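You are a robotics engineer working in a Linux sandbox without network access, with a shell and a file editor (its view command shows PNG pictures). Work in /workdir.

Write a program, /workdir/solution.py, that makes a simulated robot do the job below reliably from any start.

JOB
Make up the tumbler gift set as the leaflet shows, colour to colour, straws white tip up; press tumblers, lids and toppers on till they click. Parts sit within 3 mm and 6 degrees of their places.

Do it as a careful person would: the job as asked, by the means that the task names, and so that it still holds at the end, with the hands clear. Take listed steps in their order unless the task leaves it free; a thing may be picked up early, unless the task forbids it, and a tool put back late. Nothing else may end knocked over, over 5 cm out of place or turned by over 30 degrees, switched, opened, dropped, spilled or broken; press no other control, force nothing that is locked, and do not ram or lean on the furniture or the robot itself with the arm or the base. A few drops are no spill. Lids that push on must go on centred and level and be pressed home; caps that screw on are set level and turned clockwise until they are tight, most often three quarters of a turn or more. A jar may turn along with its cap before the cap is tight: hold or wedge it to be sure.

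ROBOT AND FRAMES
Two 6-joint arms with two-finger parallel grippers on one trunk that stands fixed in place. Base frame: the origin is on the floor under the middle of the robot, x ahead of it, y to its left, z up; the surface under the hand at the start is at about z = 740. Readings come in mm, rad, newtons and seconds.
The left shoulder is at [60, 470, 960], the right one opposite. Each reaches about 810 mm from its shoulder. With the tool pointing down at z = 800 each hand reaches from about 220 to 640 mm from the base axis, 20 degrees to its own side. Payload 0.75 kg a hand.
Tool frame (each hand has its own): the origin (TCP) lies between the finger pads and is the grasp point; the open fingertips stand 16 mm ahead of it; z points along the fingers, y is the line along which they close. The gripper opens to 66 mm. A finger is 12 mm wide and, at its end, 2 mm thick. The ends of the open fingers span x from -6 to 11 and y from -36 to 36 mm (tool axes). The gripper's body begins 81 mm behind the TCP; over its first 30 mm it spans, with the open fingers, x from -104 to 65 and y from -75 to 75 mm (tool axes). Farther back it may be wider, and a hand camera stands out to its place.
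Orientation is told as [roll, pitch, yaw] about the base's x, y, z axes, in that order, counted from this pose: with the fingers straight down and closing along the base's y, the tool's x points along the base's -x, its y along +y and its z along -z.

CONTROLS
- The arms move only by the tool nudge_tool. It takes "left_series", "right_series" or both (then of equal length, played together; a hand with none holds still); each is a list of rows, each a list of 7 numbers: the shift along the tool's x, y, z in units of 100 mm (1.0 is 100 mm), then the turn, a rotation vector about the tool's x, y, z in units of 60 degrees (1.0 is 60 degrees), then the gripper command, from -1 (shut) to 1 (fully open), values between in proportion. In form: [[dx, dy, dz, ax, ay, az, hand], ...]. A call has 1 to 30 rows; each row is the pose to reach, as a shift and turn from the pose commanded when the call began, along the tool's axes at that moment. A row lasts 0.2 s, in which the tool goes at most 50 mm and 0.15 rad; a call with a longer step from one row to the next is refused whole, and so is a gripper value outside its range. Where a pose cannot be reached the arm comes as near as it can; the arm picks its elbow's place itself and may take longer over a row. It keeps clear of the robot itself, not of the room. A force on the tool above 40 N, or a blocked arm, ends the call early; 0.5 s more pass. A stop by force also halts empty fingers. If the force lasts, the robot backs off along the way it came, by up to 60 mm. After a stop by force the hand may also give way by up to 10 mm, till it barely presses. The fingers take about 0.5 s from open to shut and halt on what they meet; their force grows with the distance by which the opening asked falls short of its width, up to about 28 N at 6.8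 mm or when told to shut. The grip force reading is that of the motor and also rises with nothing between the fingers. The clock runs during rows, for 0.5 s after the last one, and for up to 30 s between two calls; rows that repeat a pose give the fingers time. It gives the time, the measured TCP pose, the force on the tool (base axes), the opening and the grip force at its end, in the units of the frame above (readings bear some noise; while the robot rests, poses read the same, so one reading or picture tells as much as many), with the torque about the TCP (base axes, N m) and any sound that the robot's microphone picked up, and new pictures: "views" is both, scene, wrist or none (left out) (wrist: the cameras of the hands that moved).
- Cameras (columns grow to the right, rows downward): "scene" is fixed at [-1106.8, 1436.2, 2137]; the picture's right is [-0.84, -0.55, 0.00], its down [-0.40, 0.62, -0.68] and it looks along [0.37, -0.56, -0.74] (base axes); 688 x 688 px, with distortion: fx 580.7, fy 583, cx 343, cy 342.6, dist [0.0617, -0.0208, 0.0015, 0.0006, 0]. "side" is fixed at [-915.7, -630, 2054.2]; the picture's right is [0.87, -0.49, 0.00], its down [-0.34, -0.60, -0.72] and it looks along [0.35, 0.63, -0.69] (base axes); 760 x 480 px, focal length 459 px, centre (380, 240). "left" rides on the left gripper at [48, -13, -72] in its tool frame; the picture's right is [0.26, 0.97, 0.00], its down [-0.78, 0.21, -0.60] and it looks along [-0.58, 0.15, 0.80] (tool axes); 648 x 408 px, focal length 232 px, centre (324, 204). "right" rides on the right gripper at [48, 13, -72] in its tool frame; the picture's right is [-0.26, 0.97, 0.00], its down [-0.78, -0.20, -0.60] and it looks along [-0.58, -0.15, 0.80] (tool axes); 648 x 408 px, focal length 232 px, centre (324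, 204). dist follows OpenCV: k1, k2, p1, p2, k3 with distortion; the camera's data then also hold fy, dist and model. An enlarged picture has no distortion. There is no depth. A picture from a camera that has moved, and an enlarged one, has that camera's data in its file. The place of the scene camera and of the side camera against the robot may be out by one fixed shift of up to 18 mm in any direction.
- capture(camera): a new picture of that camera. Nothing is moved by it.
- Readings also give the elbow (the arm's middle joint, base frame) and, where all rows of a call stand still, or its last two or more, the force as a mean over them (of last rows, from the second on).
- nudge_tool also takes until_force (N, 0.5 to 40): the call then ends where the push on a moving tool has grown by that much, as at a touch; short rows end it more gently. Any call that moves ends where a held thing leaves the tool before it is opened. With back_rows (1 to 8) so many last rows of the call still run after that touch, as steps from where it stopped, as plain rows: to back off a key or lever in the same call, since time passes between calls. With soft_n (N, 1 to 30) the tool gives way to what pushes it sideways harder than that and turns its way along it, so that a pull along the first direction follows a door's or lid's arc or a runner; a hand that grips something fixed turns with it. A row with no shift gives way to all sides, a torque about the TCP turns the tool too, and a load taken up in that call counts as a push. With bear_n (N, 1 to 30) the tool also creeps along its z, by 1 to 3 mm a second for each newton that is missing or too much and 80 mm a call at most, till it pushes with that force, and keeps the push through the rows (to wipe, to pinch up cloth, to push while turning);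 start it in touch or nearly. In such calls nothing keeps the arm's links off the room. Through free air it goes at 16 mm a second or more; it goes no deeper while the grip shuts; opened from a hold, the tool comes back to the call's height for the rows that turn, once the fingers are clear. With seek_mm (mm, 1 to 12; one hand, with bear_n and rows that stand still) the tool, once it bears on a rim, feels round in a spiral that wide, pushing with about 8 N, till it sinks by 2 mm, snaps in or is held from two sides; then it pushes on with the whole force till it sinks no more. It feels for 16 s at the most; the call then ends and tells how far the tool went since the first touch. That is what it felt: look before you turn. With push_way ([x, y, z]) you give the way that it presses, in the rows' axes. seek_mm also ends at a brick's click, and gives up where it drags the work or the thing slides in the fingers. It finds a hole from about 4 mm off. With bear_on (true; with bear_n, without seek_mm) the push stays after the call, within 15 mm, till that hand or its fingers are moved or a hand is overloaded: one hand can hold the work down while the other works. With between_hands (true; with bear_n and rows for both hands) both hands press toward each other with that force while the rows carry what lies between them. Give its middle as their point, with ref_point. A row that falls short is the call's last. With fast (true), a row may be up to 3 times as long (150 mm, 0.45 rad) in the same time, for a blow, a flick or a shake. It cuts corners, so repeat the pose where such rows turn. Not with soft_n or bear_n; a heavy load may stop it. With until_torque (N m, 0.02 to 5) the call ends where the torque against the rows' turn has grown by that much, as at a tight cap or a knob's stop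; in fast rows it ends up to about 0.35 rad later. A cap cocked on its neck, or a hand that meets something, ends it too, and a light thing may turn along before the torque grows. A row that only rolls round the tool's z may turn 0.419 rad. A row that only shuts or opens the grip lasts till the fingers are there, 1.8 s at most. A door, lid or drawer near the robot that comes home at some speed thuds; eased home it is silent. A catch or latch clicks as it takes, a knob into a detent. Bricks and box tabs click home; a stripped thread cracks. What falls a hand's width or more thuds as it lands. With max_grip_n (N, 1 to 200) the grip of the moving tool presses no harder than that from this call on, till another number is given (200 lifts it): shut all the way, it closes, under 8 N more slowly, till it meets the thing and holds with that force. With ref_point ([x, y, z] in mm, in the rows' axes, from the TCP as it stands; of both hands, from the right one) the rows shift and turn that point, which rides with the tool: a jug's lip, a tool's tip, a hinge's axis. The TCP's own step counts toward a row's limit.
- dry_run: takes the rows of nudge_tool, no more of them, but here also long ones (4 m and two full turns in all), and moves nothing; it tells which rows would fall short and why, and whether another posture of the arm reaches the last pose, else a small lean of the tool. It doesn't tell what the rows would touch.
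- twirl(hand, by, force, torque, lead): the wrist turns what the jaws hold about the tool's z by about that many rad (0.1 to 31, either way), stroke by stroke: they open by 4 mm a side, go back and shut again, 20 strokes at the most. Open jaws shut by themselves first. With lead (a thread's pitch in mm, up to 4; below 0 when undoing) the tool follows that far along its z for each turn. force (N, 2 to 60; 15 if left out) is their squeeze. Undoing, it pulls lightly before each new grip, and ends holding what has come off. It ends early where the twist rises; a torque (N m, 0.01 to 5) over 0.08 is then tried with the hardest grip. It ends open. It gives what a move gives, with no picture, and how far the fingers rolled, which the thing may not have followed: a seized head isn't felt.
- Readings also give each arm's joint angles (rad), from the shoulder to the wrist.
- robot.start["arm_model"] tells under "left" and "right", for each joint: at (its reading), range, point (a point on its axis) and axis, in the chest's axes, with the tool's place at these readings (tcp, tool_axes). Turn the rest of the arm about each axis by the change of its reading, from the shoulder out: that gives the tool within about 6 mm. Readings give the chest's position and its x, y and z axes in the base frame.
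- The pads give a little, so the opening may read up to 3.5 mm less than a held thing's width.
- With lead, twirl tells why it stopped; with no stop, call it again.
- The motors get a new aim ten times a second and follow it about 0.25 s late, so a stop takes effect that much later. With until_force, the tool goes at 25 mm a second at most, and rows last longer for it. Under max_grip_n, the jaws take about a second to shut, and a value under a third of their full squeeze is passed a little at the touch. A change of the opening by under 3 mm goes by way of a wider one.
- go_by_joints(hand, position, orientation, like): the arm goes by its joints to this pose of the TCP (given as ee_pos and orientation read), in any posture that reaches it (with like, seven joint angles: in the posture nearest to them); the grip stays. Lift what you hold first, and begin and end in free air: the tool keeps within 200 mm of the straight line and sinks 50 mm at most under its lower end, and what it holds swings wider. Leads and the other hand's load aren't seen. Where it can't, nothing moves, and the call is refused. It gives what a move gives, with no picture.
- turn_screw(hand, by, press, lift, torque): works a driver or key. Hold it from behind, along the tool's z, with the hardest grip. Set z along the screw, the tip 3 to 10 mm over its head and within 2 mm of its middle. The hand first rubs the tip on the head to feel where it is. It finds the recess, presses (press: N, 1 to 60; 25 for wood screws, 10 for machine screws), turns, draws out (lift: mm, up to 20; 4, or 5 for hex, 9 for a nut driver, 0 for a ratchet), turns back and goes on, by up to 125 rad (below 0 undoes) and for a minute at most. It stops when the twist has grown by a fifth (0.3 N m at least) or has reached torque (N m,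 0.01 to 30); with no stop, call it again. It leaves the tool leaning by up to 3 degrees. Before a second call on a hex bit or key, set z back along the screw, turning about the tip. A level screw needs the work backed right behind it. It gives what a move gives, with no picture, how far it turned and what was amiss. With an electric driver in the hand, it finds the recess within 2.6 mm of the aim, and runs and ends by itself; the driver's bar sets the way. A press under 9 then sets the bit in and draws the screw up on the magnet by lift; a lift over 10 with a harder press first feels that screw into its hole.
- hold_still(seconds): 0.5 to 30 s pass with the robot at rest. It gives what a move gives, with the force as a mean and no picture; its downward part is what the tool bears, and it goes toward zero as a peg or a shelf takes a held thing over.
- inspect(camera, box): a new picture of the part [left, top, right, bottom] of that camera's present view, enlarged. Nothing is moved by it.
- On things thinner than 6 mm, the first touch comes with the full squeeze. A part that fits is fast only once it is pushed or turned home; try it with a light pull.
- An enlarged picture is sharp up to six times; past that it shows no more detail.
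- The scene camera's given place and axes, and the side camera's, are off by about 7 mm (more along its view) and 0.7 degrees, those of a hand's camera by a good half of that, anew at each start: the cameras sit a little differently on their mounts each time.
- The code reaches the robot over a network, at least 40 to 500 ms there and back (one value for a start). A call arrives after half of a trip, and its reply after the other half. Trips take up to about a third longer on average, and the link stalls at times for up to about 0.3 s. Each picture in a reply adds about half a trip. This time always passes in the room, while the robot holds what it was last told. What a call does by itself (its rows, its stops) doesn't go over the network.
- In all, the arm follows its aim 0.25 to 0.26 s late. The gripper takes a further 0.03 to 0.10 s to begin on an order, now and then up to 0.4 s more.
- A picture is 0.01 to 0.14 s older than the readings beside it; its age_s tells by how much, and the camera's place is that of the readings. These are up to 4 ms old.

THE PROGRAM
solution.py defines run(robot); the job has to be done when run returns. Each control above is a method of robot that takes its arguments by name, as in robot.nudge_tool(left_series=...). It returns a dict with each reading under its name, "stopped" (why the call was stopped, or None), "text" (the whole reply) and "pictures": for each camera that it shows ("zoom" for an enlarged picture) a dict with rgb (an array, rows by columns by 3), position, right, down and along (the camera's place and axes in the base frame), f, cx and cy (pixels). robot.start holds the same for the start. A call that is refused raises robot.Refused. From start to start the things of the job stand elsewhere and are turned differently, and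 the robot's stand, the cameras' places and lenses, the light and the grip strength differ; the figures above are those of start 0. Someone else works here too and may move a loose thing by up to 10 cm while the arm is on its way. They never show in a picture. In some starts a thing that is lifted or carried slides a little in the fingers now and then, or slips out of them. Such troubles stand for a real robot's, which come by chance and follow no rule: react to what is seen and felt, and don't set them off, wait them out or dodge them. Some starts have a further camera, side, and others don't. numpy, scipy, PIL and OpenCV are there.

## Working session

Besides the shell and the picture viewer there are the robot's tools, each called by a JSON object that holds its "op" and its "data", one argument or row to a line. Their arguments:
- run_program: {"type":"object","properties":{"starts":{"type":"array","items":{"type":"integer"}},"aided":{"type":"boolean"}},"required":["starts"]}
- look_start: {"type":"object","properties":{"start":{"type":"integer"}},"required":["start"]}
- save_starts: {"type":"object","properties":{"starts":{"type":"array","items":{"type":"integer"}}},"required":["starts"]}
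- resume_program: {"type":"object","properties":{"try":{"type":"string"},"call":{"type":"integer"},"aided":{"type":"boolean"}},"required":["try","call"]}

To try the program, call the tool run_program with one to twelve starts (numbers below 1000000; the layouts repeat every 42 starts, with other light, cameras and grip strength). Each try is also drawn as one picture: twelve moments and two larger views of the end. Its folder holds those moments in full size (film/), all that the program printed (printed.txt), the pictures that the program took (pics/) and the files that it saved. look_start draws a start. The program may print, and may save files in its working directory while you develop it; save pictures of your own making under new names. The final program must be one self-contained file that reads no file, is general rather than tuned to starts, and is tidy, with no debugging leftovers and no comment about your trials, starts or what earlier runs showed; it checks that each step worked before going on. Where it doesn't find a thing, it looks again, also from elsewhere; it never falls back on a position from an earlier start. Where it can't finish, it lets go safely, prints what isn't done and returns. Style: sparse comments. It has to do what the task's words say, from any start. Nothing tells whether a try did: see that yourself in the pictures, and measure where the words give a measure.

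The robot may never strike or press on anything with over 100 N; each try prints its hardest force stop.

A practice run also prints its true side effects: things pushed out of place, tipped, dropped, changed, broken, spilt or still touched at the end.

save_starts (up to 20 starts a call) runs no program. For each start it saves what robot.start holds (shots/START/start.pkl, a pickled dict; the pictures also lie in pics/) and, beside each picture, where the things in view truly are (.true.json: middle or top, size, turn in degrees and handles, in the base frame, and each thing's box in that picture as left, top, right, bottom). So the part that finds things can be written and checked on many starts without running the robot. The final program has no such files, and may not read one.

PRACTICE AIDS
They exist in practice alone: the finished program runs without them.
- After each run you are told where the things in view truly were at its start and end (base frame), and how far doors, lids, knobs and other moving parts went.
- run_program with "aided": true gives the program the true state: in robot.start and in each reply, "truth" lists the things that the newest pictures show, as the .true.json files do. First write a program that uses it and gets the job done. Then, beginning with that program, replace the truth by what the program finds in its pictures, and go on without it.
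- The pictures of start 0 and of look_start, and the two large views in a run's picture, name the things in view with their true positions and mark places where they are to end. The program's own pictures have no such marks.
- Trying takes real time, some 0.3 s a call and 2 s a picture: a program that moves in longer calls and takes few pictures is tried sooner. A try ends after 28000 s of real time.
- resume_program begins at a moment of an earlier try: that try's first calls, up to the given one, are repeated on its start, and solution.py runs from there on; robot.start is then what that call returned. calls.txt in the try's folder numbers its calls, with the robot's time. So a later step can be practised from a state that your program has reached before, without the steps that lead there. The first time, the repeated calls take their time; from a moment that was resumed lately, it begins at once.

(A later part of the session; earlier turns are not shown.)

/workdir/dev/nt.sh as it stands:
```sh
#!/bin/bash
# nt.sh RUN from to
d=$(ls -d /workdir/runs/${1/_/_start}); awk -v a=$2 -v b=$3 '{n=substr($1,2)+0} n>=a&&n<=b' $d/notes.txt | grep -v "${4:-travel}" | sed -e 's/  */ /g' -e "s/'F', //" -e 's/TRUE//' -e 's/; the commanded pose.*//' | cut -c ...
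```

{"op": "run_program", "data": {
  "starts": [16,18,19,20,21,24,26,0]
}}

```text
start 16: the program ran to its end; ended at 1074 s after 545 calls; force stops 0; side effects: none; picture: runs/016_start16/film.png
truly, at the start (base frame, mm): gift stand middle [425.0, 219.0, 755.0], turned -175.0 degrees; pink boot middle [307.0, 579.0, 753.0], turned -168.0 degrees; pink straw middle [435.0, -126.0, 826.0], turned -90.0 degrees; teal boot middle [411.0, 102.0, 753.0], turned 96.0 degrees; teal straw middle [530.0, -126.0, 826.0], turned -90.0 degrees; purple boot middle [351.0, 360.0, 757.0], turned 153.0 degrees; purple straw middle [340.0, -126.0, 826.0], turned -90.0 degrees; pink skinny tumbler middle [558.0, 416.0, 809.0], turned -103.0 degrees; pink straw lid middle [564.0, 102.0, 749.0], turned 174.0 degrees; pink straw topper middle [532.0, 22.0, 756.0], turned -109.0 degrees; teal skinny tumbler middle [362.0, 456.0, 809.0], turned -91.0 degrees; teal straw lid middle [340.0, -8.0, 753.0], turned -90.0 degrees; teal straw topper middle [293.0, 93.0, 752.0], turned 59.0 degrees; purple skinny tumbler middle [471.0, 398.0, 809.0], turned -110.0 degrees; purple straw lid middle [464.0, -300.0, 749.0], turned -67.0 degrees; purple straw topper middle [388.0, -293.0, 752.0], turned -18.0 degrees
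truly, at the end (base frame, mm): gift stand middle [425.0, 219.0, 755.0], turned -175.0 degrees; pink boot middle [512.0, 220.0, 775.0], turned 123.0 degrees; pink straw middle [511.0, 219.0, 861.0], turned -80.0 degrees; teal boot middle [426.0, 212.0, 775.0], turned 105.0 degrees; teal straw middle [425.0, 212.0, 861.0], turned 9.0 degrees; purple boot middle [340.0, 205.0, 775.0], turned 172.0 degrees; purple straw middle [339.0, 206.0, 861.0], turned -58.0 degrees; pink skinny tumbler middle [512.0, 220.0, 831.0], turned -132.0 degrees; pink straw lid middle [512.0, 220.0, 897.0], turned -176.0 degrees; pink straw topper middle [511.0, 219.0, 946.0], turned -99.0 degrees; teal skinny tumbler middle [426.0, 212.0, 831.0], turned -121.0 degrees; teal straw lid middle [426.0, 212.0, 897.0], turned -60.0 degrees; teal straw topper middle [425.0, 212.0, 946.0], turned 109.0 degrees; purple skinny tumbler middle [340.0, 205.0, 831.0], turned -140.0 degrees; purple straw lid middle [340.0, 205.0, 897.0], turned 3.0 degrees; purple straw topper middle [340.0, 206.0, 946.0], turned 32.0 degrees
the purple lid is not where it was
not done: []
calls 545 wall 1683 sim 1073.9

start 18: the program ran to its end; ended at 967 s after 496 calls; force stops 0; side effects: none; picture: runs/016_start18/film.png
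truly, at the start (base frame, mm): gift stand middle [385.0, 157.0, 755.0], turned 82.0 degrees; pink boot middle [660.0, 440.0, 753.0], turned 42.0 degrees; pink straw middle [390.0, -172.0, 826.0], turned -88.0 degrees; teal boot middle [424.0, 403.0, 757.0], turned 76.0 degrees; teal straw middle [485.0, -169.0, 826.0], turned -88.0 degrees; purple boot middle [333.0, 368.0, 757.0], turned -62.0 degrees; purple straw middle [295.0, -176.0, 826.0], turned -88.0 degrees; pink skinny tumbler middle [526.0, 231.0, 805.0], turned -101.0 degrees; pink straw lid middle [471.0, -82.0, 753.0], turned 152.0 degrees; pink straw topper middle [529.0, -250.0, 752.0], turned 64.0 degrees; teal skinny tumbler middle [336.0, 556.0, 805.0], turned -18.0 degrees; teal straw lid middle [342.0, -285.0, 749.0], turned -74.0 degrees; teal straw topper middle [491.0, 92.0, 752.0], turned -156.0 degrees; purple skinny tumbler middle [605.0, 529.0, 805.0], turned 8.0 degrees; purple straw lid middle [377.0, -107.0, 753.0], turned 87.0 degrees; purple straw topper middle [517.0, 137.0, 752.0], turned -98.0 degrees
truly, at the end (base frame, mm): gift stand middle [385.0, 157.0, 755.0], turned 82.0 degrees; pink boot middle [366.0, 74.0, 775.0], turned 11.0 degrees; pink straw middle [367.0, 74.0, 861.0], turned -99.0 degrees; teal boot middle [379.0, 157.0, 775.0], turned 46.0 degrees; teal straw middle [380.0, 157.0, 861.0], turned -179.0 degrees; purple boot middle [392.0, 241.0, 775.0], turned -71.0 degrees; purple straw middle [392.0, 242.0, 861.0], turned -78.0 degrees; pink skinny tumbler middle [366.0, 74.0, 831.0], turned -131.0 degrees; pink straw lid middle [366.0, 74.0, 897.0], turned -137.0 degrees; pink straw topper middle [367.0, 74.0, 946.0], turned 144.0 degrees; teal skinny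 tumbler middle [379.0, 157.0, 831.0], turned -77.0 degrees; teal straw lid middle [379.0, 157.0, 897.0], turned -134.0 degrees; teal straw topper middle [380.0, 157.0, 946.0], turned -126.0 degrees; purple skinny tumbler middle [392.0, 241.0, 831.0], turned -112.0 degrees; purple straw lid middle [392.0, 241.0, 897.0], turned 108.0 degrees; purple straw topper middle [392.0, 242.0, 946.0], turned -88.0 degrees
not done: []
calls 496 wall 1514 sim 966.9

start 19: the program ran to its end; ended at 1128 s after 523 calls; force stops 0; side effects: none; picture: runs/016_start19/film.png
truly, at the start (base frame, mm): gift stand middle [497.0, 110.0, 755.0], turned -87.0 degrees; pink boot middle [378.0, 52.0, 753.0], turned -157.0 degrees; pink straw middle [432.0, -212.0, 826.0], turned -92.0 degrees; teal boot middle [446.0, 359.0, 757.0], turned -134.0 degrees; teal straw middle [527.0, -215.0, 826.0], turned -92.0 degrees; purple boot middle [323.0, 344.0, 757.0], turned 4.0 degrees; purple straw middle [338.0, -210.0, 826.0], turned -92.0 degrees; pink skinny tumbler middle [515.0, 494.0, 805.0], turned 66.0 degrees; pink straw lid middle [287.0, 109.0, 749.0], turned -108.0 degrees; pink straw topper middle [631.0, -214.0, 752.0], turned 68.0 degrees; teal skinny tumbler middle [321.0, 502.0, 805.0], turned 129.0 degrees; teal straw lid middle [504.0, -95.0, 753.0], turned -3.0 degrees; teal straw topper middle [321.0, -114.0, 756.0], turned 52.0 degrees; purple skinny tumbler middle [375.0, 234.0, 805.0], turned -172.0 degrees; purple straw lid middle [376.0, -310.0, 749.0], turned 62.0 degrees; purple straw topper middle [449.0, -296.0, 752.0], turned 101.0 degrees
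truly, at the end (base frame, mm): gift stand middle [497.0, 110.0, 755.0], turned -87.0 degrees; pink boot middle [498.0, 196.0, 775.0], turned -126.0 degrees; pink straw middle [499.0, 195.0, 861.0], turned -152.0 degrees; teal boot middle [504.0, 111.0, 775.0], turned 147.0 degrees; teal straw middle [503.0, 111.0, 861.0], turned 9.0 degrees; purple boot middle [509.0, 23.0, 775.0], turned 60.0 degrees; purple straw middle [510.0, 24.0, 861.0], turned -112.0 degrees; pink skinny tumbler middle [498.0, 196.0, 831.0], turned -5.0 degrees; pink straw lid middle [498.0, 196.0, 897.0], turned -88.0 degrees; pink straw topper middle [498.0, 195.0, 946.0], turned 118.0 degrees; teal skinny tumbler middle [504.0, 111.0, 831.0], turned 80.0 degrees; teal straw lid middle [504.0, 111.0, 897.0], turned 47.0 degrees; teal straw topper middle [503.0, 111.0, 946.0], turned 82.0 degrees; purple skinny tumbler middle [509.0, 23.0, 831.0], turned -152.0 degrees; purple straw lid middle [509.0, 23.0, 897.0], turned 3.0 degrees; purple straw topper middle [509.0, 23.0, 946.0], turned -109.0 degrees
the teal boot is not where it was
not done: []
calls 523 wall 1760 sim 1128.3

start 20: the program ran to its end; ended at 1003 s after 538 calls; force stops 0; side effects: none; picture: runs/016_start20/film.png
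truly, at the start (base frame, mm): gift stand middle [475.0, 58.0, 755.0], turned 168.0 degrees; pink boot middle [493.0, 233.0, 757.0], turned 28.0 degrees; pink straw middle [440.0, -294.0, 826.0], turned -78.0 degrees; teal boot middle [697.0, 350.0, 753.0], turned -169.0 degrees; teal straw middle [533.0, -274.0, 826.0], turned -78.0 degrees; purple boot middle [317.0, 246.0, 757.0], turned -89.0 degrees; purple straw middle [347.0, -313.0, 826.0], turned -78.0 degrees; pink skinny tumbler middle [432.0, 339.0, 809.0], turned 35.0 degrees; pink straw lid middle [537.0, -174.0, 753.0], turned -116.0 degrees; pink straw topper middle [473.0, -278.0, 756.0], turned -152.0 degrees; teal skinny tumbler middle [332.0, 325.0, 809.0], turned 116.0 degrees; teal straw lid middle [300.0, -198.0, 753.0], turned -125.0 degrees; teal straw topper middle [463.0, -226.0, 756.0], turned -82.0 degrees; purple skinny tumbler middle [612.0, 438.0, 805.0], turned -70.0 degrees; purple straw lid middle [446.0, -162.0, 753.0], turned -5.0 degrees; purple straw topper middle [383.0, -242.0, 756.0], turned 45.0 degrees
truly, at the end (base frame, mm): gift stand middle [475.0, 58.0, 755.0], turned 168.0 degrees; pink boot middle [558.0, 33.0, 775.0], turned -43.0 degrees; pink straw middle [558.0, 33.0, 861.0], turned -139.0 degrees; teal boot middle [474.0, 51.0, 775.0], turned 159.0 degrees; teal straw middle [474.0, 52.0, 861.0], turned -110.0 degrees; purple boot middle [390.0, 69.0, 775.0], turned -79.0 degrees; purple straw middle [390.0, 70.0, 861.0], turned -78.0 degrees; pink skinny tumbler middle [558.0, 33.0, 831.0], turned 56.0 degrees; pink straw lid middle [558.0, 33.0, 897.0], turned -35.0 degrees; pink straw topper middle [557.0, 33.0, 946.0], turned 177.0 degrees; teal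 skinny tumbler middle [474.0, 51.0, 831.0], turned 96.0 degrees; teal straw lid middle [474.0, 51.0, 897.0], turned -105.0 degrees; teal straw topper middle [474.0, 51.0, 946.0], turned 27.0 degrees; purple skinny tumbler middle [390.0, 69.0, 831.0], turned -180.0 degrees; purple straw lid middle [390.0, 69.0, 897.0], turned -15.0 degrees; purple straw topper middle [390.0, 70.0, 946.0], turned 4.0 degrees
not done: []
calls 538 wall 1596 sim 1002.8

start 21: the program ran to its end; ended at 962 s after 521 calls; force stops 0; side effects: none; picture: runs/016_start21/film.png
truly, at the start (base frame, mm): gift stand middle [475.0, 0.0, 755.0], turned -90.0 degrees; pink boot middle [331.0, -35.0, 753.0], turned 110.0 degrees; pink straw middle [435.0, -326.0, 826.0], turned -90.0 degrees; teal boot middle [436.0, 410.0, 753.0], turned -100.0 degrees; teal straw middle [530.0, -326.0, 826.0], turned -90.0 degrees; purple boot middle [363.0, 98.0, 753.0], turned -67.0 degrees; purple straw middle [340.0, -326.0, 826.0], turned -90.0 degrees; pink skinny tumbler middle [577.0, 125.0, 805.0], turned 177.0 degrees; pink straw lid middle [575.0, -96.0, 749.0], turned 3.0 degrees; pink straw topper middle [525.0, -211.0, 756.0], turned 14.0 degrees; teal skinny tumbler middle [321.0, 409.0, 805.0], turned -92.0 degrees; teal straw lid middle [692.0, -380.0, 749.0], turned 179.0 degrees; teal straw topper middle [377.0, -258.0, 756.0], turned -30.0 degrees; purple skinny tumbler middle [328.0, 226.0, 809.0], turned -112.0 degrees; purple straw lid middle [435.0, -208.0, 753.0], turned -90.0 degrees; purple straw topper middle [354.0, -452.0, 752.0], turned -46.0 degrees
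truly, at the end (base frame, mm): gift stand middle [475.0, 0.0, 755.0], turned -90.0 degrees; pink boot middle [481.0, 85.0, 775.0], turned 141.0 degrees; pink straw middle [481.0, 86.0, 861.0], turned 30.0 degrees; teal boot middle [482.0, 0.0, 775.0], turned 110.0 degrees; teal straw middle [481.0, 0.0, 861.0], turned -30.0 degrees; purple boot middle [482.0, -85.0, 775.0], turned -86.0 degrees; purple straw middle [483.0, -84.0, 861.0], turned -51.0 degrees; pink skinny tumbler middle [481.0, 85.0, 831.0], turned 168.0 degrees; pink straw lid middle [481.0, 85.0, 897.0], turned 123.0 degrees; pink straw topper middle [481.0, 85.0, 946.0], turned -56.0 degrees; teal skinny tumbler middle [482.0, 0.0, 831.0], turned -101.0 degrees; teal straw lid middle [482.0, 0.0, 897.0], turned -113.0 degrees; teal straw topper middle [482.0, 0.0, 946.0], turned 61.0 degrees; purple skinny tumbler middle [482.0, -85.0, 831.0], turned 171.0 degrees; purple straw lid middle [482.0, -85.0, 897.0], turned -80.0 degrees; purple straw topper middle [481.0, -86.0, 946.0], turned 86.0 degrees
not done: []
calls 521 wall 1561 sim 961.6

start 24: the program ran to its end; ended at 1177 s after 577 calls; force stops 0; side effects: none; picture: runs/016_start24/film.png
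truly, at the start (base frame, mm): gift stand middle [481.0, 107.0, 755.0], turned -91.0 degrees; pink boot middle [351.0, 211.0, 753.0], turned 72.0 degrees; pink straw middle [435.0, -226.0, 826.0], turned -90.0 degrees; teal boot middle [452.0, 393.0, 757.0], turned 85.0 degrees; teal straw middle [530.0, -226.0, 826.0], turned -90.0 degrees; purple boot middle [294.0, 106.0, 753.0], turned -31.0 degrees; purple straw middle [340.0, -226.0, 826.0], turned -90.0 degrees; pink skinny tumbler middle [588.0, 198.0, 805.0], turned 76.0 degrees; pink straw lid middle [465.0, -145.0, 753.0], turned -83.0 degrees; pink straw topper middle [676.0, -264.0, 752.0], turned 112.0 degrees; teal skinny tumbler middle [441.0, 505.0, 805.0], turned -7.0 degrees; teal straw lid middle [377.0, -118.0, 753.0], turned -74.0 degrees; teal straw topper middle [586.0, -57.0, 753.0], turned 63.0 degrees; purple skinny tumbler middle [608.0, 432.0, 805.0], turned -112.0 degrees; purple straw lid middle [313.0, -16.0, 749.0], turned -97.0 degrees; purple straw topper middle [381.0, -265.0, 753.0], turned -3.0 degrees
truly, at the end (base frame, mm): gift stand middle [481.0, 107.0, 755.0], turned -91.0 degrees; pink boot middle [489.0, 191.0, 775.0], turned 100.0 degrees; pink straw middle [489.0, 191.0, 861.0], turned 129.0 degrees; teal boot middle [488.0, 106.0, 775.0], turned 95.0 degrees; teal straw middle [488.0, 106.0, 861.0], turned 1.0 degrees; purple boot middle [487.0, 21.0, 775.0], turned -60.0 degrees; purple straw middle [487.0, 21.0, 861.0], turned -51.0 degrees; pink skinny tumbler middle [489.0, 191.0, 831.0], turned 65.0 degrees; pink straw lid middle [489.0, 191.0, 897.0], turned -43.0 degrees; pink straw topper middle [489.0, 191.0, 946.0], turned 172.0 degrees; teal skinny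 tumbler middle [488.0, 106.0, 831.0], turned -47.0 degrees; teal straw lid middle [488.0, 106.0, 897.0], turned -54.0 degrees; teal straw topper middle [488.0, 106.0, 946.0], turned 33.0 degrees; purple skinny tumbler middle [487.0, 21.0, 831.0], turned -152.0 degrees; purple straw lid middle [487.0, 21.0, 897.0], turned -77.0 degrees; purple straw topper middle [487.0, 21.0, 946.0], turned 95.0 degrees
not done: []
calls 577 wall 1811 sim 1177.0

start 26: the program ran to its end; ended at 1140 s after 530 calls; force stops 0; side effects: none; picture: runs/016_start26/film.png
truly, at the start (base frame, mm): gift stand middle [484.0, 16.0, 755.0], turned -92.0 degrees; pink boot middle [444.0, 399.0, 753.0], turned 125.0 degrees; pink straw middle [435.0, -326.0, 826.0], turned -90.0 degrees; teal boot middle [549.0, 389.0, 753.0], turned 114.0 degrees; teal straw middle [530.0, -326.0, 826.0], turned -90.0 degrees; purple boot middle [421.0, 200.0, 757.0], turned -15.0 degrees; purple straw middle [340.0, -326.0, 826.0], turned -90.0 degrees; pink skinny tumbler middle [306.0, 90.0, 805.0], turned 150.0 degrees; pink straw lid middle [497.0, -378.0, 751.0], turned -108.0 degrees; pink straw topper middle [377.0, -110.0, 752.0], turned 50.0 degrees; teal skinny tumbler middle [521.0, 236.0, 809.0], turned -164.0 degrees; teal straw lid middle [317.0, -14.0, 749.0], turned -120.0 degrees; teal straw topper middle [641.0, -352.0, 752.0], turned -14.0 degrees; purple skinny tumbler middle [709.0, 306.0, 805.0], turned 152.0 degrees; purple straw lid middle [479.0, -486.0, 749.0], turned -155.0 degrees; purple straw topper middle [576.0, -8.0, 752.0], turned 95.0 degrees
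truly, at the end (base frame, mm): gift stand middle [484.0, 16.0, 755.0], turned -92.0 degrees; pink boot middle [493.0, 102.0, 775.0], turned 106.0 degrees; pink straw middle [493.0, 102.0, 861.0], turned -179.0 degrees; teal boot middle [491.0, 15.0, 775.0], turned 25.0 degrees; teal straw middle [491.0, 16.0, 861.0], turned -90.0 degrees; purple boot middle [487.0, -71.0, 775.0], turned -75.0 degrees; purple straw middle [487.0, -70.0, 861.0], turned -100.0 degrees; pink skinny tumbler middle [493.0, 102.0, 831.0], turned 169.0 degrees; pink straw lid middle [493.0, 102.0, 897.0], turned -26.0 degrees; pink straw topper middle [493.0, 102.0, 946.0], turned 69.0 degrees; teal skinny tumbler middle [491.0, 15.0, 831.0], turned 177.0 degrees; teal straw lid middle [490.0, 15.0, 897.0], turned -99.0 degrees; teal straw topper middle [491.0, 15.0, 946.0], turned -5.0 degrees; purple skinny tumbler middle [487.0, -71.0, 831.0], turned -178.0 degrees; purple straw lid middle [487.0, -71.0, 897.0], turned -35.0 degrees; purple straw topper middle [487.0, -70.0, 946.0], turned 165.0 degrees
not done: []
calls 530 wall 1772 sim 1139.6

start 0: the program ran to its end; ended at 1343 s after 570 calls; force stops 0; side effects: none; picture: runs/016_start0/film.png
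truly, at the start (base frame, mm): gift stand middle [475.0, 200.0, 755.0], turned -90.0 degrees; pink boot middle [484.0, 401.0, 757.0], turned 23.0 degrees; pink straw middle [435.0, -126.0, 826.0], turned -90.0 degrees; teal boot middle [355.0, 275.0, 753.0], turned 25.0 degrees; teal straw middle [530.0, -126.0, 826.0], turned -90.0 degrees; purple boot middle [343.0, 464.0, 757.0], turned 113.0 degrees; purple straw middle [340.0, -126.0, 826.0], turned -90.0 degrees; pink skinny tumbler middle [618.0, 534.0, 805.0], turned -15.0 degrees; pink straw lid middle [530.0, -8.0, 753.0], turned -90.0 degrees; pink straw topper middle [601.0, -94.0, 752.0], turned 67.0 degrees; teal skinny tumbler middle [350.0, 582.0, 805.0], turned 171.0 degrees; teal straw lid middle [381.0, -33.0, 753.0], turned 106.0 degrees; teal straw topper middle [388.0, -309.0, 752.0], turned 125.0 degrees; purple skinny tumbler middle [477.0, 520.0, 809.0], turned -38.0 degrees; purple straw lid middle [319.0, 113.0, 749.0], turned 46.0 degrees; purple straw topper middle [577.0, 173.0, 752.0], turned 134.0 degrees
truly, at the end (base frame, mm): gift stand middle [475.0, 200.0, 755.0], turned -90.0 degrees; pink boot middle [481.0, 286.0, 775.0], turned 54.0 degrees; pink straw middle [481.0, 285.0, 861.0], turned -80.0 degrees; teal boot middle [481.0, 200.0, 775.0], turned 24.0 degrees; teal straw middle [481.0, 200.0, 861.0], turned 19.0 degrees; purple boot middle [482.0, 113.0, 775.0], turned 112.0 degrees; purple straw middle [481.0, 114.0, 861.0], turned -60.0 degrees; pink skinny tumbler middle [481.0, 286.0, 831.0], turned -45.0 degrees; pink straw lid middle [481.0, 286.0, 897.0], turned -150.0 degrees; pink straw topper middle [481.0, 285.0, 946.0], turned 117.0 degrees; teal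 skinny tumbler middle [481.0, 200.0, 831.0], turned 123.0 degrees; teal straw lid middle [481.0, 200.0, 897.0], turned 106.0 degrees; teal straw topper middle [292.0, -256.0, 752.0], turned 138.0 degrees; purple skinny tumbler middle [482.0, 113.0, 831.0], turned -90.0 degrees; purple straw lid middle [482.0, 113.0, 897.0], turned 76.0 degrees; purple straw topper middle [482.0, 114.0, 946.0], turned 103.0 degrees
the teal topper is not where it was
the right arm was stopped: out of reach
the right hand cannot reach there
the right hand cannot reach there
the right hand cannot reach there
the right hand cannot reach there
the right hand cannot reach there
the right hand cannot reach there
the right hand cannot reach there
not done: ['teal topper']
calls 570 wall 1884 sim 1342.5
```

```bash
cd /workdir; n=$(grep -m1 "MISHAP" runs/016_start0/notes.txt | sed 's/^\[\([0-9]*\)\].*/\1/'); dev/nt.sh 016_0 $((n-4)) $((n+45)) "pose merit" | cut -c1-260 | head -70; grep -h "TEXT" runs/016_start0/notes.txt | grep -v snap | cut -c1-600
```

```text
[456] look l f521 purple straw 0 0.00 0 !! | purple topper 61 0.95 0
[457] look r f1137 purple straw 16 1.00 1 | purple topper 90 0.93 1
[457] left est off [ 0.1 -0.4 -0.2] lean [0.1 0.2] click ([3.6, -3.0, 1.0], 0.0) 39.4 
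[457] home? purple topper aside 0.4 high -0.2 lean 0.2 True [-0.1 0.3 13.3]
[457] teal topper: right cost 2.2 tilt 0 yaw 30 h 15 axis z 1.00 skew 0 [324. -6. 742.] None
[457] travel left lift 0 pull 0 spare 5 ends [25.9 60. ]
[458] travel right lift 0 pull 0 spare 9 ends [60. 33.]
[460] look r f556 teal topper 90 0.00 0 !!
[460] MISHAP teal topper: the teal topper is not where it was
[462] travel right lift 0 pull 0 spare 8 ends [ 0.6 60. ]
[464] travel right lift 0 pull 0 spare 36 ends [60. 60.]
[466] travel right lift 0 pull 0 spare 36 ends [60. 60.]
[468] travel right lift 0 pull 0 spare 36 ends [60. 60.]
[469] travel left lift 0 pull 0 spare 8 ends [60. 60.]
[471] sightings 0.83 [ 319.5 -310.5 752.8] [-1. -0.2 0.1] 0.08 [599.4 597.2 909. ] [ 0.5 -0.8 0. ] 0.24 [671.8 85.8 793.3] [-0.4 -0.9 0.2] 0.05 [748.6 264.7 783.6] [-0.6 0.7 0.4]
[471] travel left lift 0 pull 0 spare 8 ends [60. 60.]
[472] travel right lift 0 pull 0 spare 33 ends [60. 57.]
[474] travel right lift 0 pull 0 spare 21 ends [57.4 45.3]
[476] travel right lift 0 pull 0 spare 23 ends [46.1 57.1]
[478] located teal topper [ 319.5 -311.1 752.6] [-94.8 -18.2 26.1] None
[478] teal topper: right cost 19.1 tilt -39 yaw -9 h 16 axis z 0.26 skew -20 [342. -48. 742.] None
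[478] travel right lift 0 pull 0 spare 3 ends [60. 14.6]
[481] look r f470 teal topper 96 0.96 0
[483] look r f430 teal topper 95 0.94 1
[483] servo [-0.8 -1.8 -0.4]
[485] look r f400 teal topper 91 0.93 0
[485] servo [-0.2 1.3 0.7]
[486] gap 22.5 ([-0.7, 0.5, 0.3], 27.9)
[488] look r f232 teal topper 36 0.61 4
[488] held cost 7.8 tilt -40 h 16 [342. -48. 742.] None None
[488] travel right lift 60 pull 0 spare 4 ends [13.7 33. ]
[491] look r f232 teal topper 38 0.76 2
[492] MISHAP teal topper: the right arm was stopped: out of reach
[496] held cost 11.5 tilt -40 h 18 [342. -48. 742.] None None
[496] travel right lift 0 pull 0 spare 7 ends [30.4 33. ]
[498] look r f232 teal topper 38 0.87 2
[498] MISHAP teal topper: the right hand cannot reach there
[500] held cost 15.6 tilt -40 h 18 [342. -48. 742.] None None
[500] MISHAP teal topper: the right hand cannot reach there
[501] held cost 19.6 tilt -40 h 18 [342. -48. 742.] None None
[501] MISHAP teal topper: the right hand cannot reach there
[502] held cost 23.6 tilt -40 h 18 [342. -48. 742.] None None
[502] MISHAP teal topper: the right hand cannot reach there
[503] held cost 27.6 tilt -40 h 18 [342. -48. 742.] None None
[503] MISHAP teal topper: the right hand cannot reach there
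[504] held cost 31.6 tilt -40 h 18 [342. -48. 742.] None None
[504] MISHAP teal topper: the right hand cannot reach there
[505] held cost 35.6 tilt -40 h 18 [342. -48. 742.] None None
[505] MISHAP teal topper: the right hand cannot reach there
```

```bash
cd /workdir; grep -H "home? .* topper" runs/016_*/notes.txt | cut -c6-130 | sed -e 's/.notes.txt//' -e 's/aside.*True//' | tr '\n' ';' ; echo; python3 dev/sm.py 016 | grep -e == -e '!' -e '^      ' -e THUD -e 'A.* A' | cut -c1-170
```

```text
016_start0:[457] home? purple topper  [-0.1  0.3 13.3];016_start0:[559] home? pink topper  [ 0.  -0.6 13.3];016_start16:[461] home? pink topper  [-0.2 -0.9 13.3];016_start16:[489] home? teal topper  [-0.5 -0.5 13.3];016_start16:[534] home? purple topper  [-0.4  0.1 13.2];016_start18:[418] home? pink topper  [-0.1  0.2 13.2];016_start18:[452] home? teal topper  [ 0.4 -0.  13.2];016_start18:[485] home? purple topper  [ 0.1  0.1 13.1];016_start19:[438] home? purple topper  [ 0.6 -0.3 13.1];016_start19:[468] home? teal topper  [-0.1  0.8 13.1];016_start19:[512] home? pink topper  [ 0.5 -0.3 13.2];016_start20:[461] home? pink topper  [-0.6 -1.  13.2];016_start20:[496] home? teal topper  [ 0.2 -0.3 13.2];016_start20:[527] home? purple topper  [-0.1  0.3 13.3];016_start21:[445] home? teal topper  [-0.4  0.  13.4];016_start21:[476] home? pink topper  [-0.5  0.  13.2];016_start21:[510] home? purple topper  [-0.5 -0.4 13.1];016_start24:[484] home? purple topper  [ 0.2 -0.4 13.2];016_start24:[514] home? teal topper  [-0.   0.2 13.4];016_start24:[564] home? pink topper  [-0.3 -0.3 13.1];016_start26:[460] home? teal topper  [ 0.8  0.1 13.4];016_start26:[489] home? purple topper  [ 0.5  0.3 13.2];016_start26:[517] home? pink topper  [ 0.9  0.3 13.3];
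== 016_start0
322 pu stra l c0.3 t30 o5.2 A A
457 te topp r c2.2 t0 VIA !rtop
      [460] teal topper: the teal topper is not where it was
      [478] located teal topper [ 319.5 -311.1  752.6] [-94.8 -18.2  26.1] None
      [492] teal topper: the right arm was stopped: out of reach
      [498] teal topper: the right hand cannot reach there
      [500] teal topper: the right hand cannot reach there
      [501] teal topper: the right hand cannot reach there
      [502] teal topper: the right hand cannot reach there
      [503] teal topper: the right hand cannot reach there
      [504] teal topper: the right hand cannot reach there
      [505] teal topper: the right hand cannot reach there
== 016_start16
269 pu lid r c3.7 t-9 VIA !rlid
      [272] purple lid: the purple lid is not where it was
      [290] located purple lid [ 465.2 -245.4  749.3] [ -0.   -0.1 100. ] None
396 pu stra l c0.5 t30 o5.4 A A
== 016_start18
418 te topp l c0.3 t10 o1.1 !rstr o0.6 A SNAP
== 016_start19
 74 te boot l c1.8 t0 !lboo
      [77] teal boot: the teal boot is not where it was
      [91] located teal boot [349.8 377.7 757.2] [  0.6  -0.  100. ] None
291 pi lid l c0.3 t0 o0.7 !ltum !ltum A SNAP
== 016_start20
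304 pi stra r c6.7 t60 o5.3 o1.2 A A o3.9 A
== 016_start21
== 016_start24
334 pu stra r c3.4 t40 o6.0 A A o3.9 A
411 pi stra r c3.7 t-70 VIA o4.5 A
== 016_start26
```

```bash
cd /workdir; ls; ls dev dev/src; wc -l dev/src/*; cat dev/src/7_plan*
```

```text
dev
lay.py
pics
runs
shots
solution.py
start0
dev:
004_start3.poses
004_start8.poses
ba0.py
base.py
bench.py
br.py
bsum.py
build.sh
cal.py
cases.py
crop.py
d1.py
d2.py
d3.py
d4.py
dbg.py
e2.py
e3.py
e4.py
ed.py
fake.py
fakeall.sh
fing0.py
fing1.py
fk2.py
lib.py
loc.py
lt.py
m1.py
m2.py
mem.py
modes.py
mont.py
nt.sh
old5.py
ov0.py
raw.py
reach.py
rep.py
s1.py
s2.py
s3.py
s4.py
shape.py
sm.py
src
src_009
src_010
src_011
src_012b
src_013
src_014
src_015
src_016
st.py
sv.py
t1.py
t2.py
t3.py
t4.py
t5.py
t6.py
t7.py
tr.py
tt.py
v1.py
vis0.py

dev/src:
1_kin.py
2_vision.py
3_find.py
4_motion.py
5_pilot.py
6_scout.py
7_plan.py
8_job.py
   192 dev/src/1_kin.py
   594 dev/src/2_vision.py
   255 dev/src/3_find.py
   196 dev/src/4_motion.py
   221 dev/src/5_pilot.py
   204 dev/src/6_scout.py
   284 dev/src/7_plan.py
   491 dev/src/8_job.py
  2437 total


# ---------------------------------------------------------------- choosing how to take hold

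# seat: height of the part's underside on what takes it; entry: how far it goes into that;
# width: what the jaws meet; berth: their opening about it; press: the force that clicks it on;
# tips: how high the fingertips stay on a standing part; least: how high they must be to put it on;
# fallen: where along its axis a part that does not stand is gripped.
Handling = namedtuple('Handling', 'onto seat entry width berth press mass tips least fallen')
HANDLING = {
    'boot': Handling('stand', 22, 8, 60, 66, 0, 0.03, [14], 9, [13, 18]),
    'tumbler': Handling('boot', 4, 22, 53, 66, 16, 0.15, [104], 40, [45, 80]),
    'lid': Handling('tumbler', 122, 8, 54, 66, 16, 0.02, [10.8], 5.5, [13.2]),
    'straw': Handling('lid', -110, 128, 8, 30, 0, 0.0, [146, 106], 131, [152, 132, 112, 80, 45, 12]),
    'topper': Handling('straw', 155, 10, 23, 44, 12, 0.0, [11], 2, [16]),
}
TILTS = np.arange(-70, 70.1, 10) * DEG
ATTITUDES = Rotation.random(2500, random_state=0).as_matrix()

# A grip is the hand's tilt against the part's axis and the height of the grasp point on that axis.
Grips = namedtuple('Grips', 'tilt height')
Hold = namedtuple('Hold', 'arm height R skew', defaults=(0.0,))
Plan = namedtuple('Plan', 'cost hold spot meeting taker', defaults=(None, None, None, None))


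def overhang(tilt):
    """How far the fingertips reach below the grasp point."""
    return 4 * np.cos(tilt) + 5.5 * abs(np.sin(tilt))


def about_grip(points, R, height):
    """Points of a hand in the frame of the part that it holds."""
    return (points - GRIP) @ np.swapaxes(R, -1, -2) + UP * np.asarray(height)[..., None, None]


def grips_on(thing, standing=True):
    handling = HANDLING[thing.kind]
    choices = (TILTS, handling.tips) if standing else (YAWS, handling.fallen)
    tilt, height = (a.ravel() for a in np.meshgrid(*choices))
    height = height + standing * overhang(tilt)
    body = about_grip(block_points(1), attitude(0, tilt), height)
    beyond = abs(body[..., 2] - thing.height / 2) - thing.height / 2
    clear = np.maximum(norm(body[..., :2]) - thing.radius, beyond).min(1) > 12
    return Grips(tilt[clear], height[clear])


def grip_cost(thing, grips):
    """How ill each grip suits standing the part up and putting it on."""
    tilt = grips.tilt / DEG
    if thing.kind == 'straw':
        cost = np.where(tilt < 0, 2 + abs(tilt) / 25, ((tilt - 15) / 30) ** 2)
    else:
        cost = ((tilt - 10) / 22) ** 2
    high = grips.height - overhang(grips.tilt) >= HANDLING[thing.kind].least
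    return np.where(high & (abs(tilt) < (76 if thing.kind == 'straw' else 66)), cost, np.inf)


def rise(point, R, gap, floor):
    """How far a grasp point must be raised for the fingertips to stay on top of the floor."""
    return np.maximum(floor - 0.7 - point[..., 2] - (R[..., 2, :] @ (finger_points(gap)[:20] - GRIP).T).min(-1), 0)


def repetition(thing, arm, R):
    """Cost of coming at a part as in a try that failed."""
    return sum(2.5 * ramp((R * hold.R).sum((-1, -2)), 2.4, 3) for hold in thing.tried if hold.arm is arm)


class Planner(Scout):
    """Picks the arm and its grip for each part, and a change of grip where one will not do."""

    def base_of(self, thing):
        return self.stand if thing.kind == 'boot' else self.parts[HANDLING[thing.kind].onto, thing.colour]

    def mouth(self, thing):
        """The middle of the opening or tip at which the part goes onto its base."""
        base, handling = self.base_of(thing), HANDLING[thing.kind]
        p, R = self.world.pose(base)
        x = next(piece.x for piece in base.pieces if base is not self.stand or piece.paint == thing.colour)
        return p + R @ [x, 0, handling.seat + handling.entry]

    def seat(self, thing):
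        """Where the middle of the part's underside belongs."""
        return self.mouth(thing) - UP * HANDLING[thing.kind].entry

    def grip_of(self, thing):
        axis = self.world.local(thing)[1][:, 2]
        return Grips(np.array([np.arctan2(-axis[0], -axis[2])]), np.array([self.world.grasped(thing)]))

    def awkwardness(self, arm, points, R, gap, lifts, ignore):
        """Cost of each grasp point and attitude of the hand; inf where it cannot be taken."""
        cost = np.zeros(R.shape[:-2])
        for lift in lifts:
            q = self.world.joints(arm, points + lift - R @ GRIP, R)
            effort = strain(q)
            fit = np.isfinite(cost + effort)
            cost[~fit] = np.inf
            if not fit.any():
                break
            chain = self.world.chain(arm, q[fit])
            fingers, body, links = placed(chain, finger_points(gap)), placed(chain, arm.body), link_points(chain)
            near = distances(fingers, self.blocks(ignore)).min(-1)
            rest = np.minimum(self.clearance(body, [t for t in ignore if not t.seated]).min(-1),
                              self.clearance(links).min(-1) - LINK_RADIUS)
            tight = (8 * ramp(near, 10, 1) ** 2 + 10 * ramp(rest, 22, 4) ** 2
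                     + 4 * ramp(self.terrain.clearance(fingers).min(-1), 6, -12)
                     + 8 * ramp(self.terrain.clearance(body).min(-1), 25, -25))
            cost[fit] = np.where((near > 1) & (rest > 4), np.maximum(cost[fit], effort[fit] + tight), np.inf)
        return cost

    def ground_costs(self, arm, thing, grips, foot, axes=np.eye(3), floor=0.0, skew=0.0):
        """Costs, by grip and yaw, of holding a part that rests with these axes on `foot`."""
        berth = HANDLING[thing.kind].berth
        R = spin(2, skew) @ axes @ attitude(YAWS, grips.tilt[:, None])
        points = foot + axes[:, 2] * grips.height[:, None, None]
        raised, roll = rise(points, R, berth, floor), abs(R[..., 2, 1])
        fit = (raised < 3) & (roll < 0.2)
        cost = np.where(fit, raised + 8 * roll + abs(skew) / (5 * DEG), np.inf)
        cost[fit] += self.awkwardness(arm, (points + raised[..., None] * UP)[fit], R[fit], berth, (0, 50 * UP), (thing,))
        return cost

    def seat_costs(self, arm, thing, grips):
        handling = HANDLING[thing.kind]
        ignore = (thing,) if thing.kind == 'boot' else (thing, self.base_of(thing))
        return self.awkwardness(arm, self.seat(thing) + UP * grips.height[:, None, None],
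                                attitude(YAWS, grips.tilt[:, None]), min(handling.width + 12, OPEN),
                                (0, (handling.entry + 28) * UP), ignore)

    def choices(self, thing):
        """The grips to be had on a part as it lies or is held, and for each arm their costs and holds."""
        if thing.holder:
            grips = self.grip_of(thing)
            return grips, {arm: (np.array([0 if arm is thing.holder else np.inf]), [None]) for arm in self.arms}
        foot, R = self.world.pose(thing)
        standing = self.world.stands(thing)
        grips, axes, options = grips_on(thing, standing), np.eye(3) if standing else frame(R[:, 2]), {}
        foot = foot + (R[:, 2] - axes[:, 2]) * grips.height[0]
        # The closing jaws turn a small lying part square, so they may come askew to it.
        skews = np.array([0, -20, 20, -40, 40] if thing.radius < 15 and abs(axes[2, 2]) < 0.6 else [0]) * DEG
        R = np.hstack([spin(2, skew) @ axes @ attitude(YAWS, grips.tilt[:, None]) for skew in skews])
        floor = self.world.solid(thing)[:, 2].min()
        for arm in self.arms:
            costs = np.hstack([self.ground_costs(arm, thing, grips, foot, axes, floor, skew) for skew in skews])
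            costs += repetition(thing, arm, R)
            options[arm] = costs.min(1), [Hold(arm, grips.height[i], R[i, k], skews[k // len(YAWS)])
                                          for i, k in enumerate(costs.argmin(1))]
        return grips, options

    def free_spots(self, thing, rating, count):
        """The best rated places where a part can stand on bare ground with room about it."""
        spots = Terrain.SPOTS.reshape(-1, 3)
        room = distances(spots, [block._replace(top=np.inf) for block in self.blocks([thing])]) - thing.radius
        bare = self.terrain.bare_around().ravel() - thing.radius
        cost = np.where((room > 14) & (bare > 7), rating(spots) + 3 * ramp(room, 60, 14) + ramp(bare, 25, 7), np.inf)
        found = []
        while len(found) < count and np.isfinite(cost.min()):
            found.append(spots[cost.argmin()])
            cost[norm(spots - found[-1]) < 45] = np.inf
        return found

    @contextmanager
    def foresight(self, thing):
        """Imagine that the parts which go before this one are on the stand already."""
        world = self.world
        earlier = {part: (part.p, part.R, part.holder) for part in self.parts.values()
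                   if KINDS.index(part.kind) < KINDS.index(thing.kind) and not part.seated and not thing.counts['steps']}
        x, P = world.x.copy(), world.P.copy()
        try:
            for part in earlier:
                world.put(part, self.seat(part), np.eye(3), [0] * 6)
            yield
        finally:
            world.x, world.P = x, P
            for part, state in earlier.items():
                part.p, part.R, part.holder = state

    def onward(self, thing):
        """For each arm, the cost of putting a part on with each grip that it offers standing."""
        grips = grips_on(thing)
        return {arm: self.seat_costs(arm, thing, grips).min(1) + grip_cost(thing, grips) for arm in self.arms}

    def way_out(self, thing):
        """A plan that moves a part ahead of its turn, if the growing set would shut it in."""
        with self.foresight(thing):
            grips, options = self.choices(thing)
            later = min((costs + grip_cost(thing, grips)).min() for costs, _ in options.values())
            onward = self.onward(thing)
        plans = self.relays(thing, *self.choices(thing), onward) if later > 7 else []
        DBG.note(f'  later {thing} {later:.1f}', np.array([plan.cost for plan in plans]))  #D
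        return min((plan for plan in plans if plan.cost < later - 1), key=lambda plan: plan.cost, default=None)

    def plan(self, thing):
        grips, options = self.choices(thing)
        plans = []
        for arm, (costs, holds) in options.items():
            total = costs + self.seat_costs(arm, thing, grips).min(1) + grip_cost(thing, grips)
            plans.append(Plan(total.min(), holds[total.argmin()]))
        for detours, beyond in ((self.relays, 8), (self.handovers, 8 if thing.kind == 'straw' else 22)):
            if min(plan.cost for plan in plans) > beyond + 4 * thing.counts['regrips']:
                plans += [plan._replace(cost=plan.cost + 4 * thing.counts['regrips'])
                          for plan in detours(thing, grips, options, self.onward(thing))]
        best = min(plans, key=lambda plan: plan.cost)
        if not np.isfinite(best.cost):
            raise Mishap(f'the {thing} is out of reach')
        return best

    def relays(self, thing, grips, options, onward):
        """Plans that stand the part on the bench on the way and take it anew."""
        if thing.kind == 'straw':
            return []
        leaning = grip_cost(thing, grips)
        first = min(self.arms, key=lambda arm: (options[arm][0] + leaning).min())
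        second = min(self.arms, key=lambda arm: onward[arm].min())
        costs, holds = options[first]

        def stretch(spots):
            return sum(np.maximum(norm((spots - shoulder(arm.side))[:, :2]) - 530, 0) ** 2 for arm in (first, second)) / 3000

        plans = []
        for spot in self.free_spots(thing, stretch, 8 * np.isfinite(costs + leaning).any()):
            out = costs + leaning + self.ground_costs(first, thing, grips, spot).min(1)
            with self.foresight(thing):
                on = (onward[second] + self.ground_costs(second, thing, grips_on(thing), spot).min(1)).min()
            plans.append(Plan(2 + max(out.min(), on) + 0.4 * min(out.min(), on), holds[out.argmin()], spot))
        return plans

    def handovers(self, thing, grips, options, onward):
        """Plans that pass the part from hand to hand in the air."""
        plans, fresh = [], grips_on(thing)
        for giver, (costs, holds) in options.items():
            again = grip_cost(thing, fresh)
            if thing.kind == 'straw' and np.isfinite(costs).any():
                again = np.array([(self.crowding(self.other(giver), thing, Grips(*grip), fresh).min(1) + onward[giver]).min()
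                                  for grip in zip(*fresh)])
            later = np.minimum(onward[self.other(giver)], 14 + again)
            given = {i: Grips(grips.tilt[i], grips.height[i]) for i in np.argsort(costs)[:60] if costs[i] < np.inf}
            pairs = {i: self.crowding(giver, thing, grip, fresh) + later[:, None] for i, grip in given.items()}
            meetings = self.meetings(giver, thing) if given else None
            for i in sorted(given, key=lambda i: 0.5 * costs[i] + pairs[i].min())[:16]:
                plan = self.meet(giver, thing, given[i], fresh, pairs[i], *meetings)
                plans.append(plan._replace(cost=2 + 0.5 * costs[i] + plan.cost, hold=holds[i]))
        return plans

    def meetings(self, giver, thing):
        """Costs, grasp points and attitudes with which an arm can hold a part out to the other."""
        spots = np.array(list(itertools.product((300, 380, 460), (-70, 0, 70), (850, 930, 1030))), float)
        room = np.minimum(self.clearance(spots, [thing]), self.terrain.clearance(spots))
        cost = np.where(room > 55, (spots[:, 2] - 850) / 120, np.inf)[:, None]
        cost = cost + 0.6 * strain(inverse(giver.side, spots[:, None] - ATTITUDES @ GRIP, ATTITUDES))
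        spot, turn = np.nonzero(cost < 5)
        keep = np.random.default_rng(0).permutation(len(spot))[:1500]
        spots, R = spots[spot[keep]], ATTITUDES[turn[keep]]
        cost = self.awkwardness(giver, spots, R, HANDLING[thing.kind].berth, (0, -80 * R[..., 2]), [thing])
        cost = 0.6 * cost + (spots[:, 2] - 850) / 120
        return cost[cost < 6], spots[cost < 6], R[cost < 6]

    def crowding(self, giver, thing, given, fresh):
        """Cost of a second hand on a held part, by its grip and its yaw about the part."""
        fingers, taker = finger_points(HANDLING[thing.kind].berth), self.other(giver)
        trees = [cKDTree(about_grip(points, attitude(0, given.tilt), given.height)) for points in (fingers, giver.body)]
        R, spare = attitude(YAWS, fresh.tilt[:, None]), np.inf
        for points, margins in ((fingers, (8, 20)), (taker.body, (20, 26))):
            points = about_grip(points, R, fresh.height[:, None])
            for tree, margin in zip(trees, margins):
                spare = np.minimum(spare, tree.query(points, distance_upper_bound=margin + 12)[0].min(-1) - margin)
        return np.where(spare > 0, 4 * ramp(spare, 12, 0), np.inf)

    def meet(self, giver, thing, given, fresh, pairs, costs, spots, R):
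        """The best meeting of the hands for one grip of the giver."""
        taker, berth = self.other(giver), HANDLING[thing.kind].berth
        grip, yaw = np.unravel_index(np.argsort(pairs, axis=None)[:min(np.isfinite(pairs).sum(), 40)], pairs.shape)
        if not len(grip) or not len(costs):
            return Plan(np.inf)
        axes = (R @ attitude(0, given.tilt).T)[:, None]
        points = spots[:, None] + axes[..., 2] * (fresh.height[grip] - given.height)[:, None]
        taking = axes @ attitude(YAWS[yaw], fresh.tilt[grip])
        ends = spots[:, None] + axes[..., 2] * (np.linspace(0, thing.height, 5) - given.height)[:, None]
        costs = costs + 10 * ramp(self.clearance(ends, [thing]).min(1) - thing.radius, 30, 0)
        costs = costs[:, None] + pairs[grip, yaw] + repetition(thing, taker, taking)
        rough = costs + 0.6 * strain(inverse(taker.side, points - taking @ GRIP, taking))
        best = np.unravel_index(np.argsort(rough, axis=None)[:60], rough.shape)
        total = costs[best] + 0.6 * self.awkwardness(taker, points[best], taking[best], berth,
                                                     (0, -80 * taking[best][..., 2]), [thing])
        i, k = (index[total.argmin()] for index in best)
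        return Plan(total.min(), meeting=(spots[i], R[i]), taker=Hold(taker, fresh.height[grip[k]], taking[i, k]))
```

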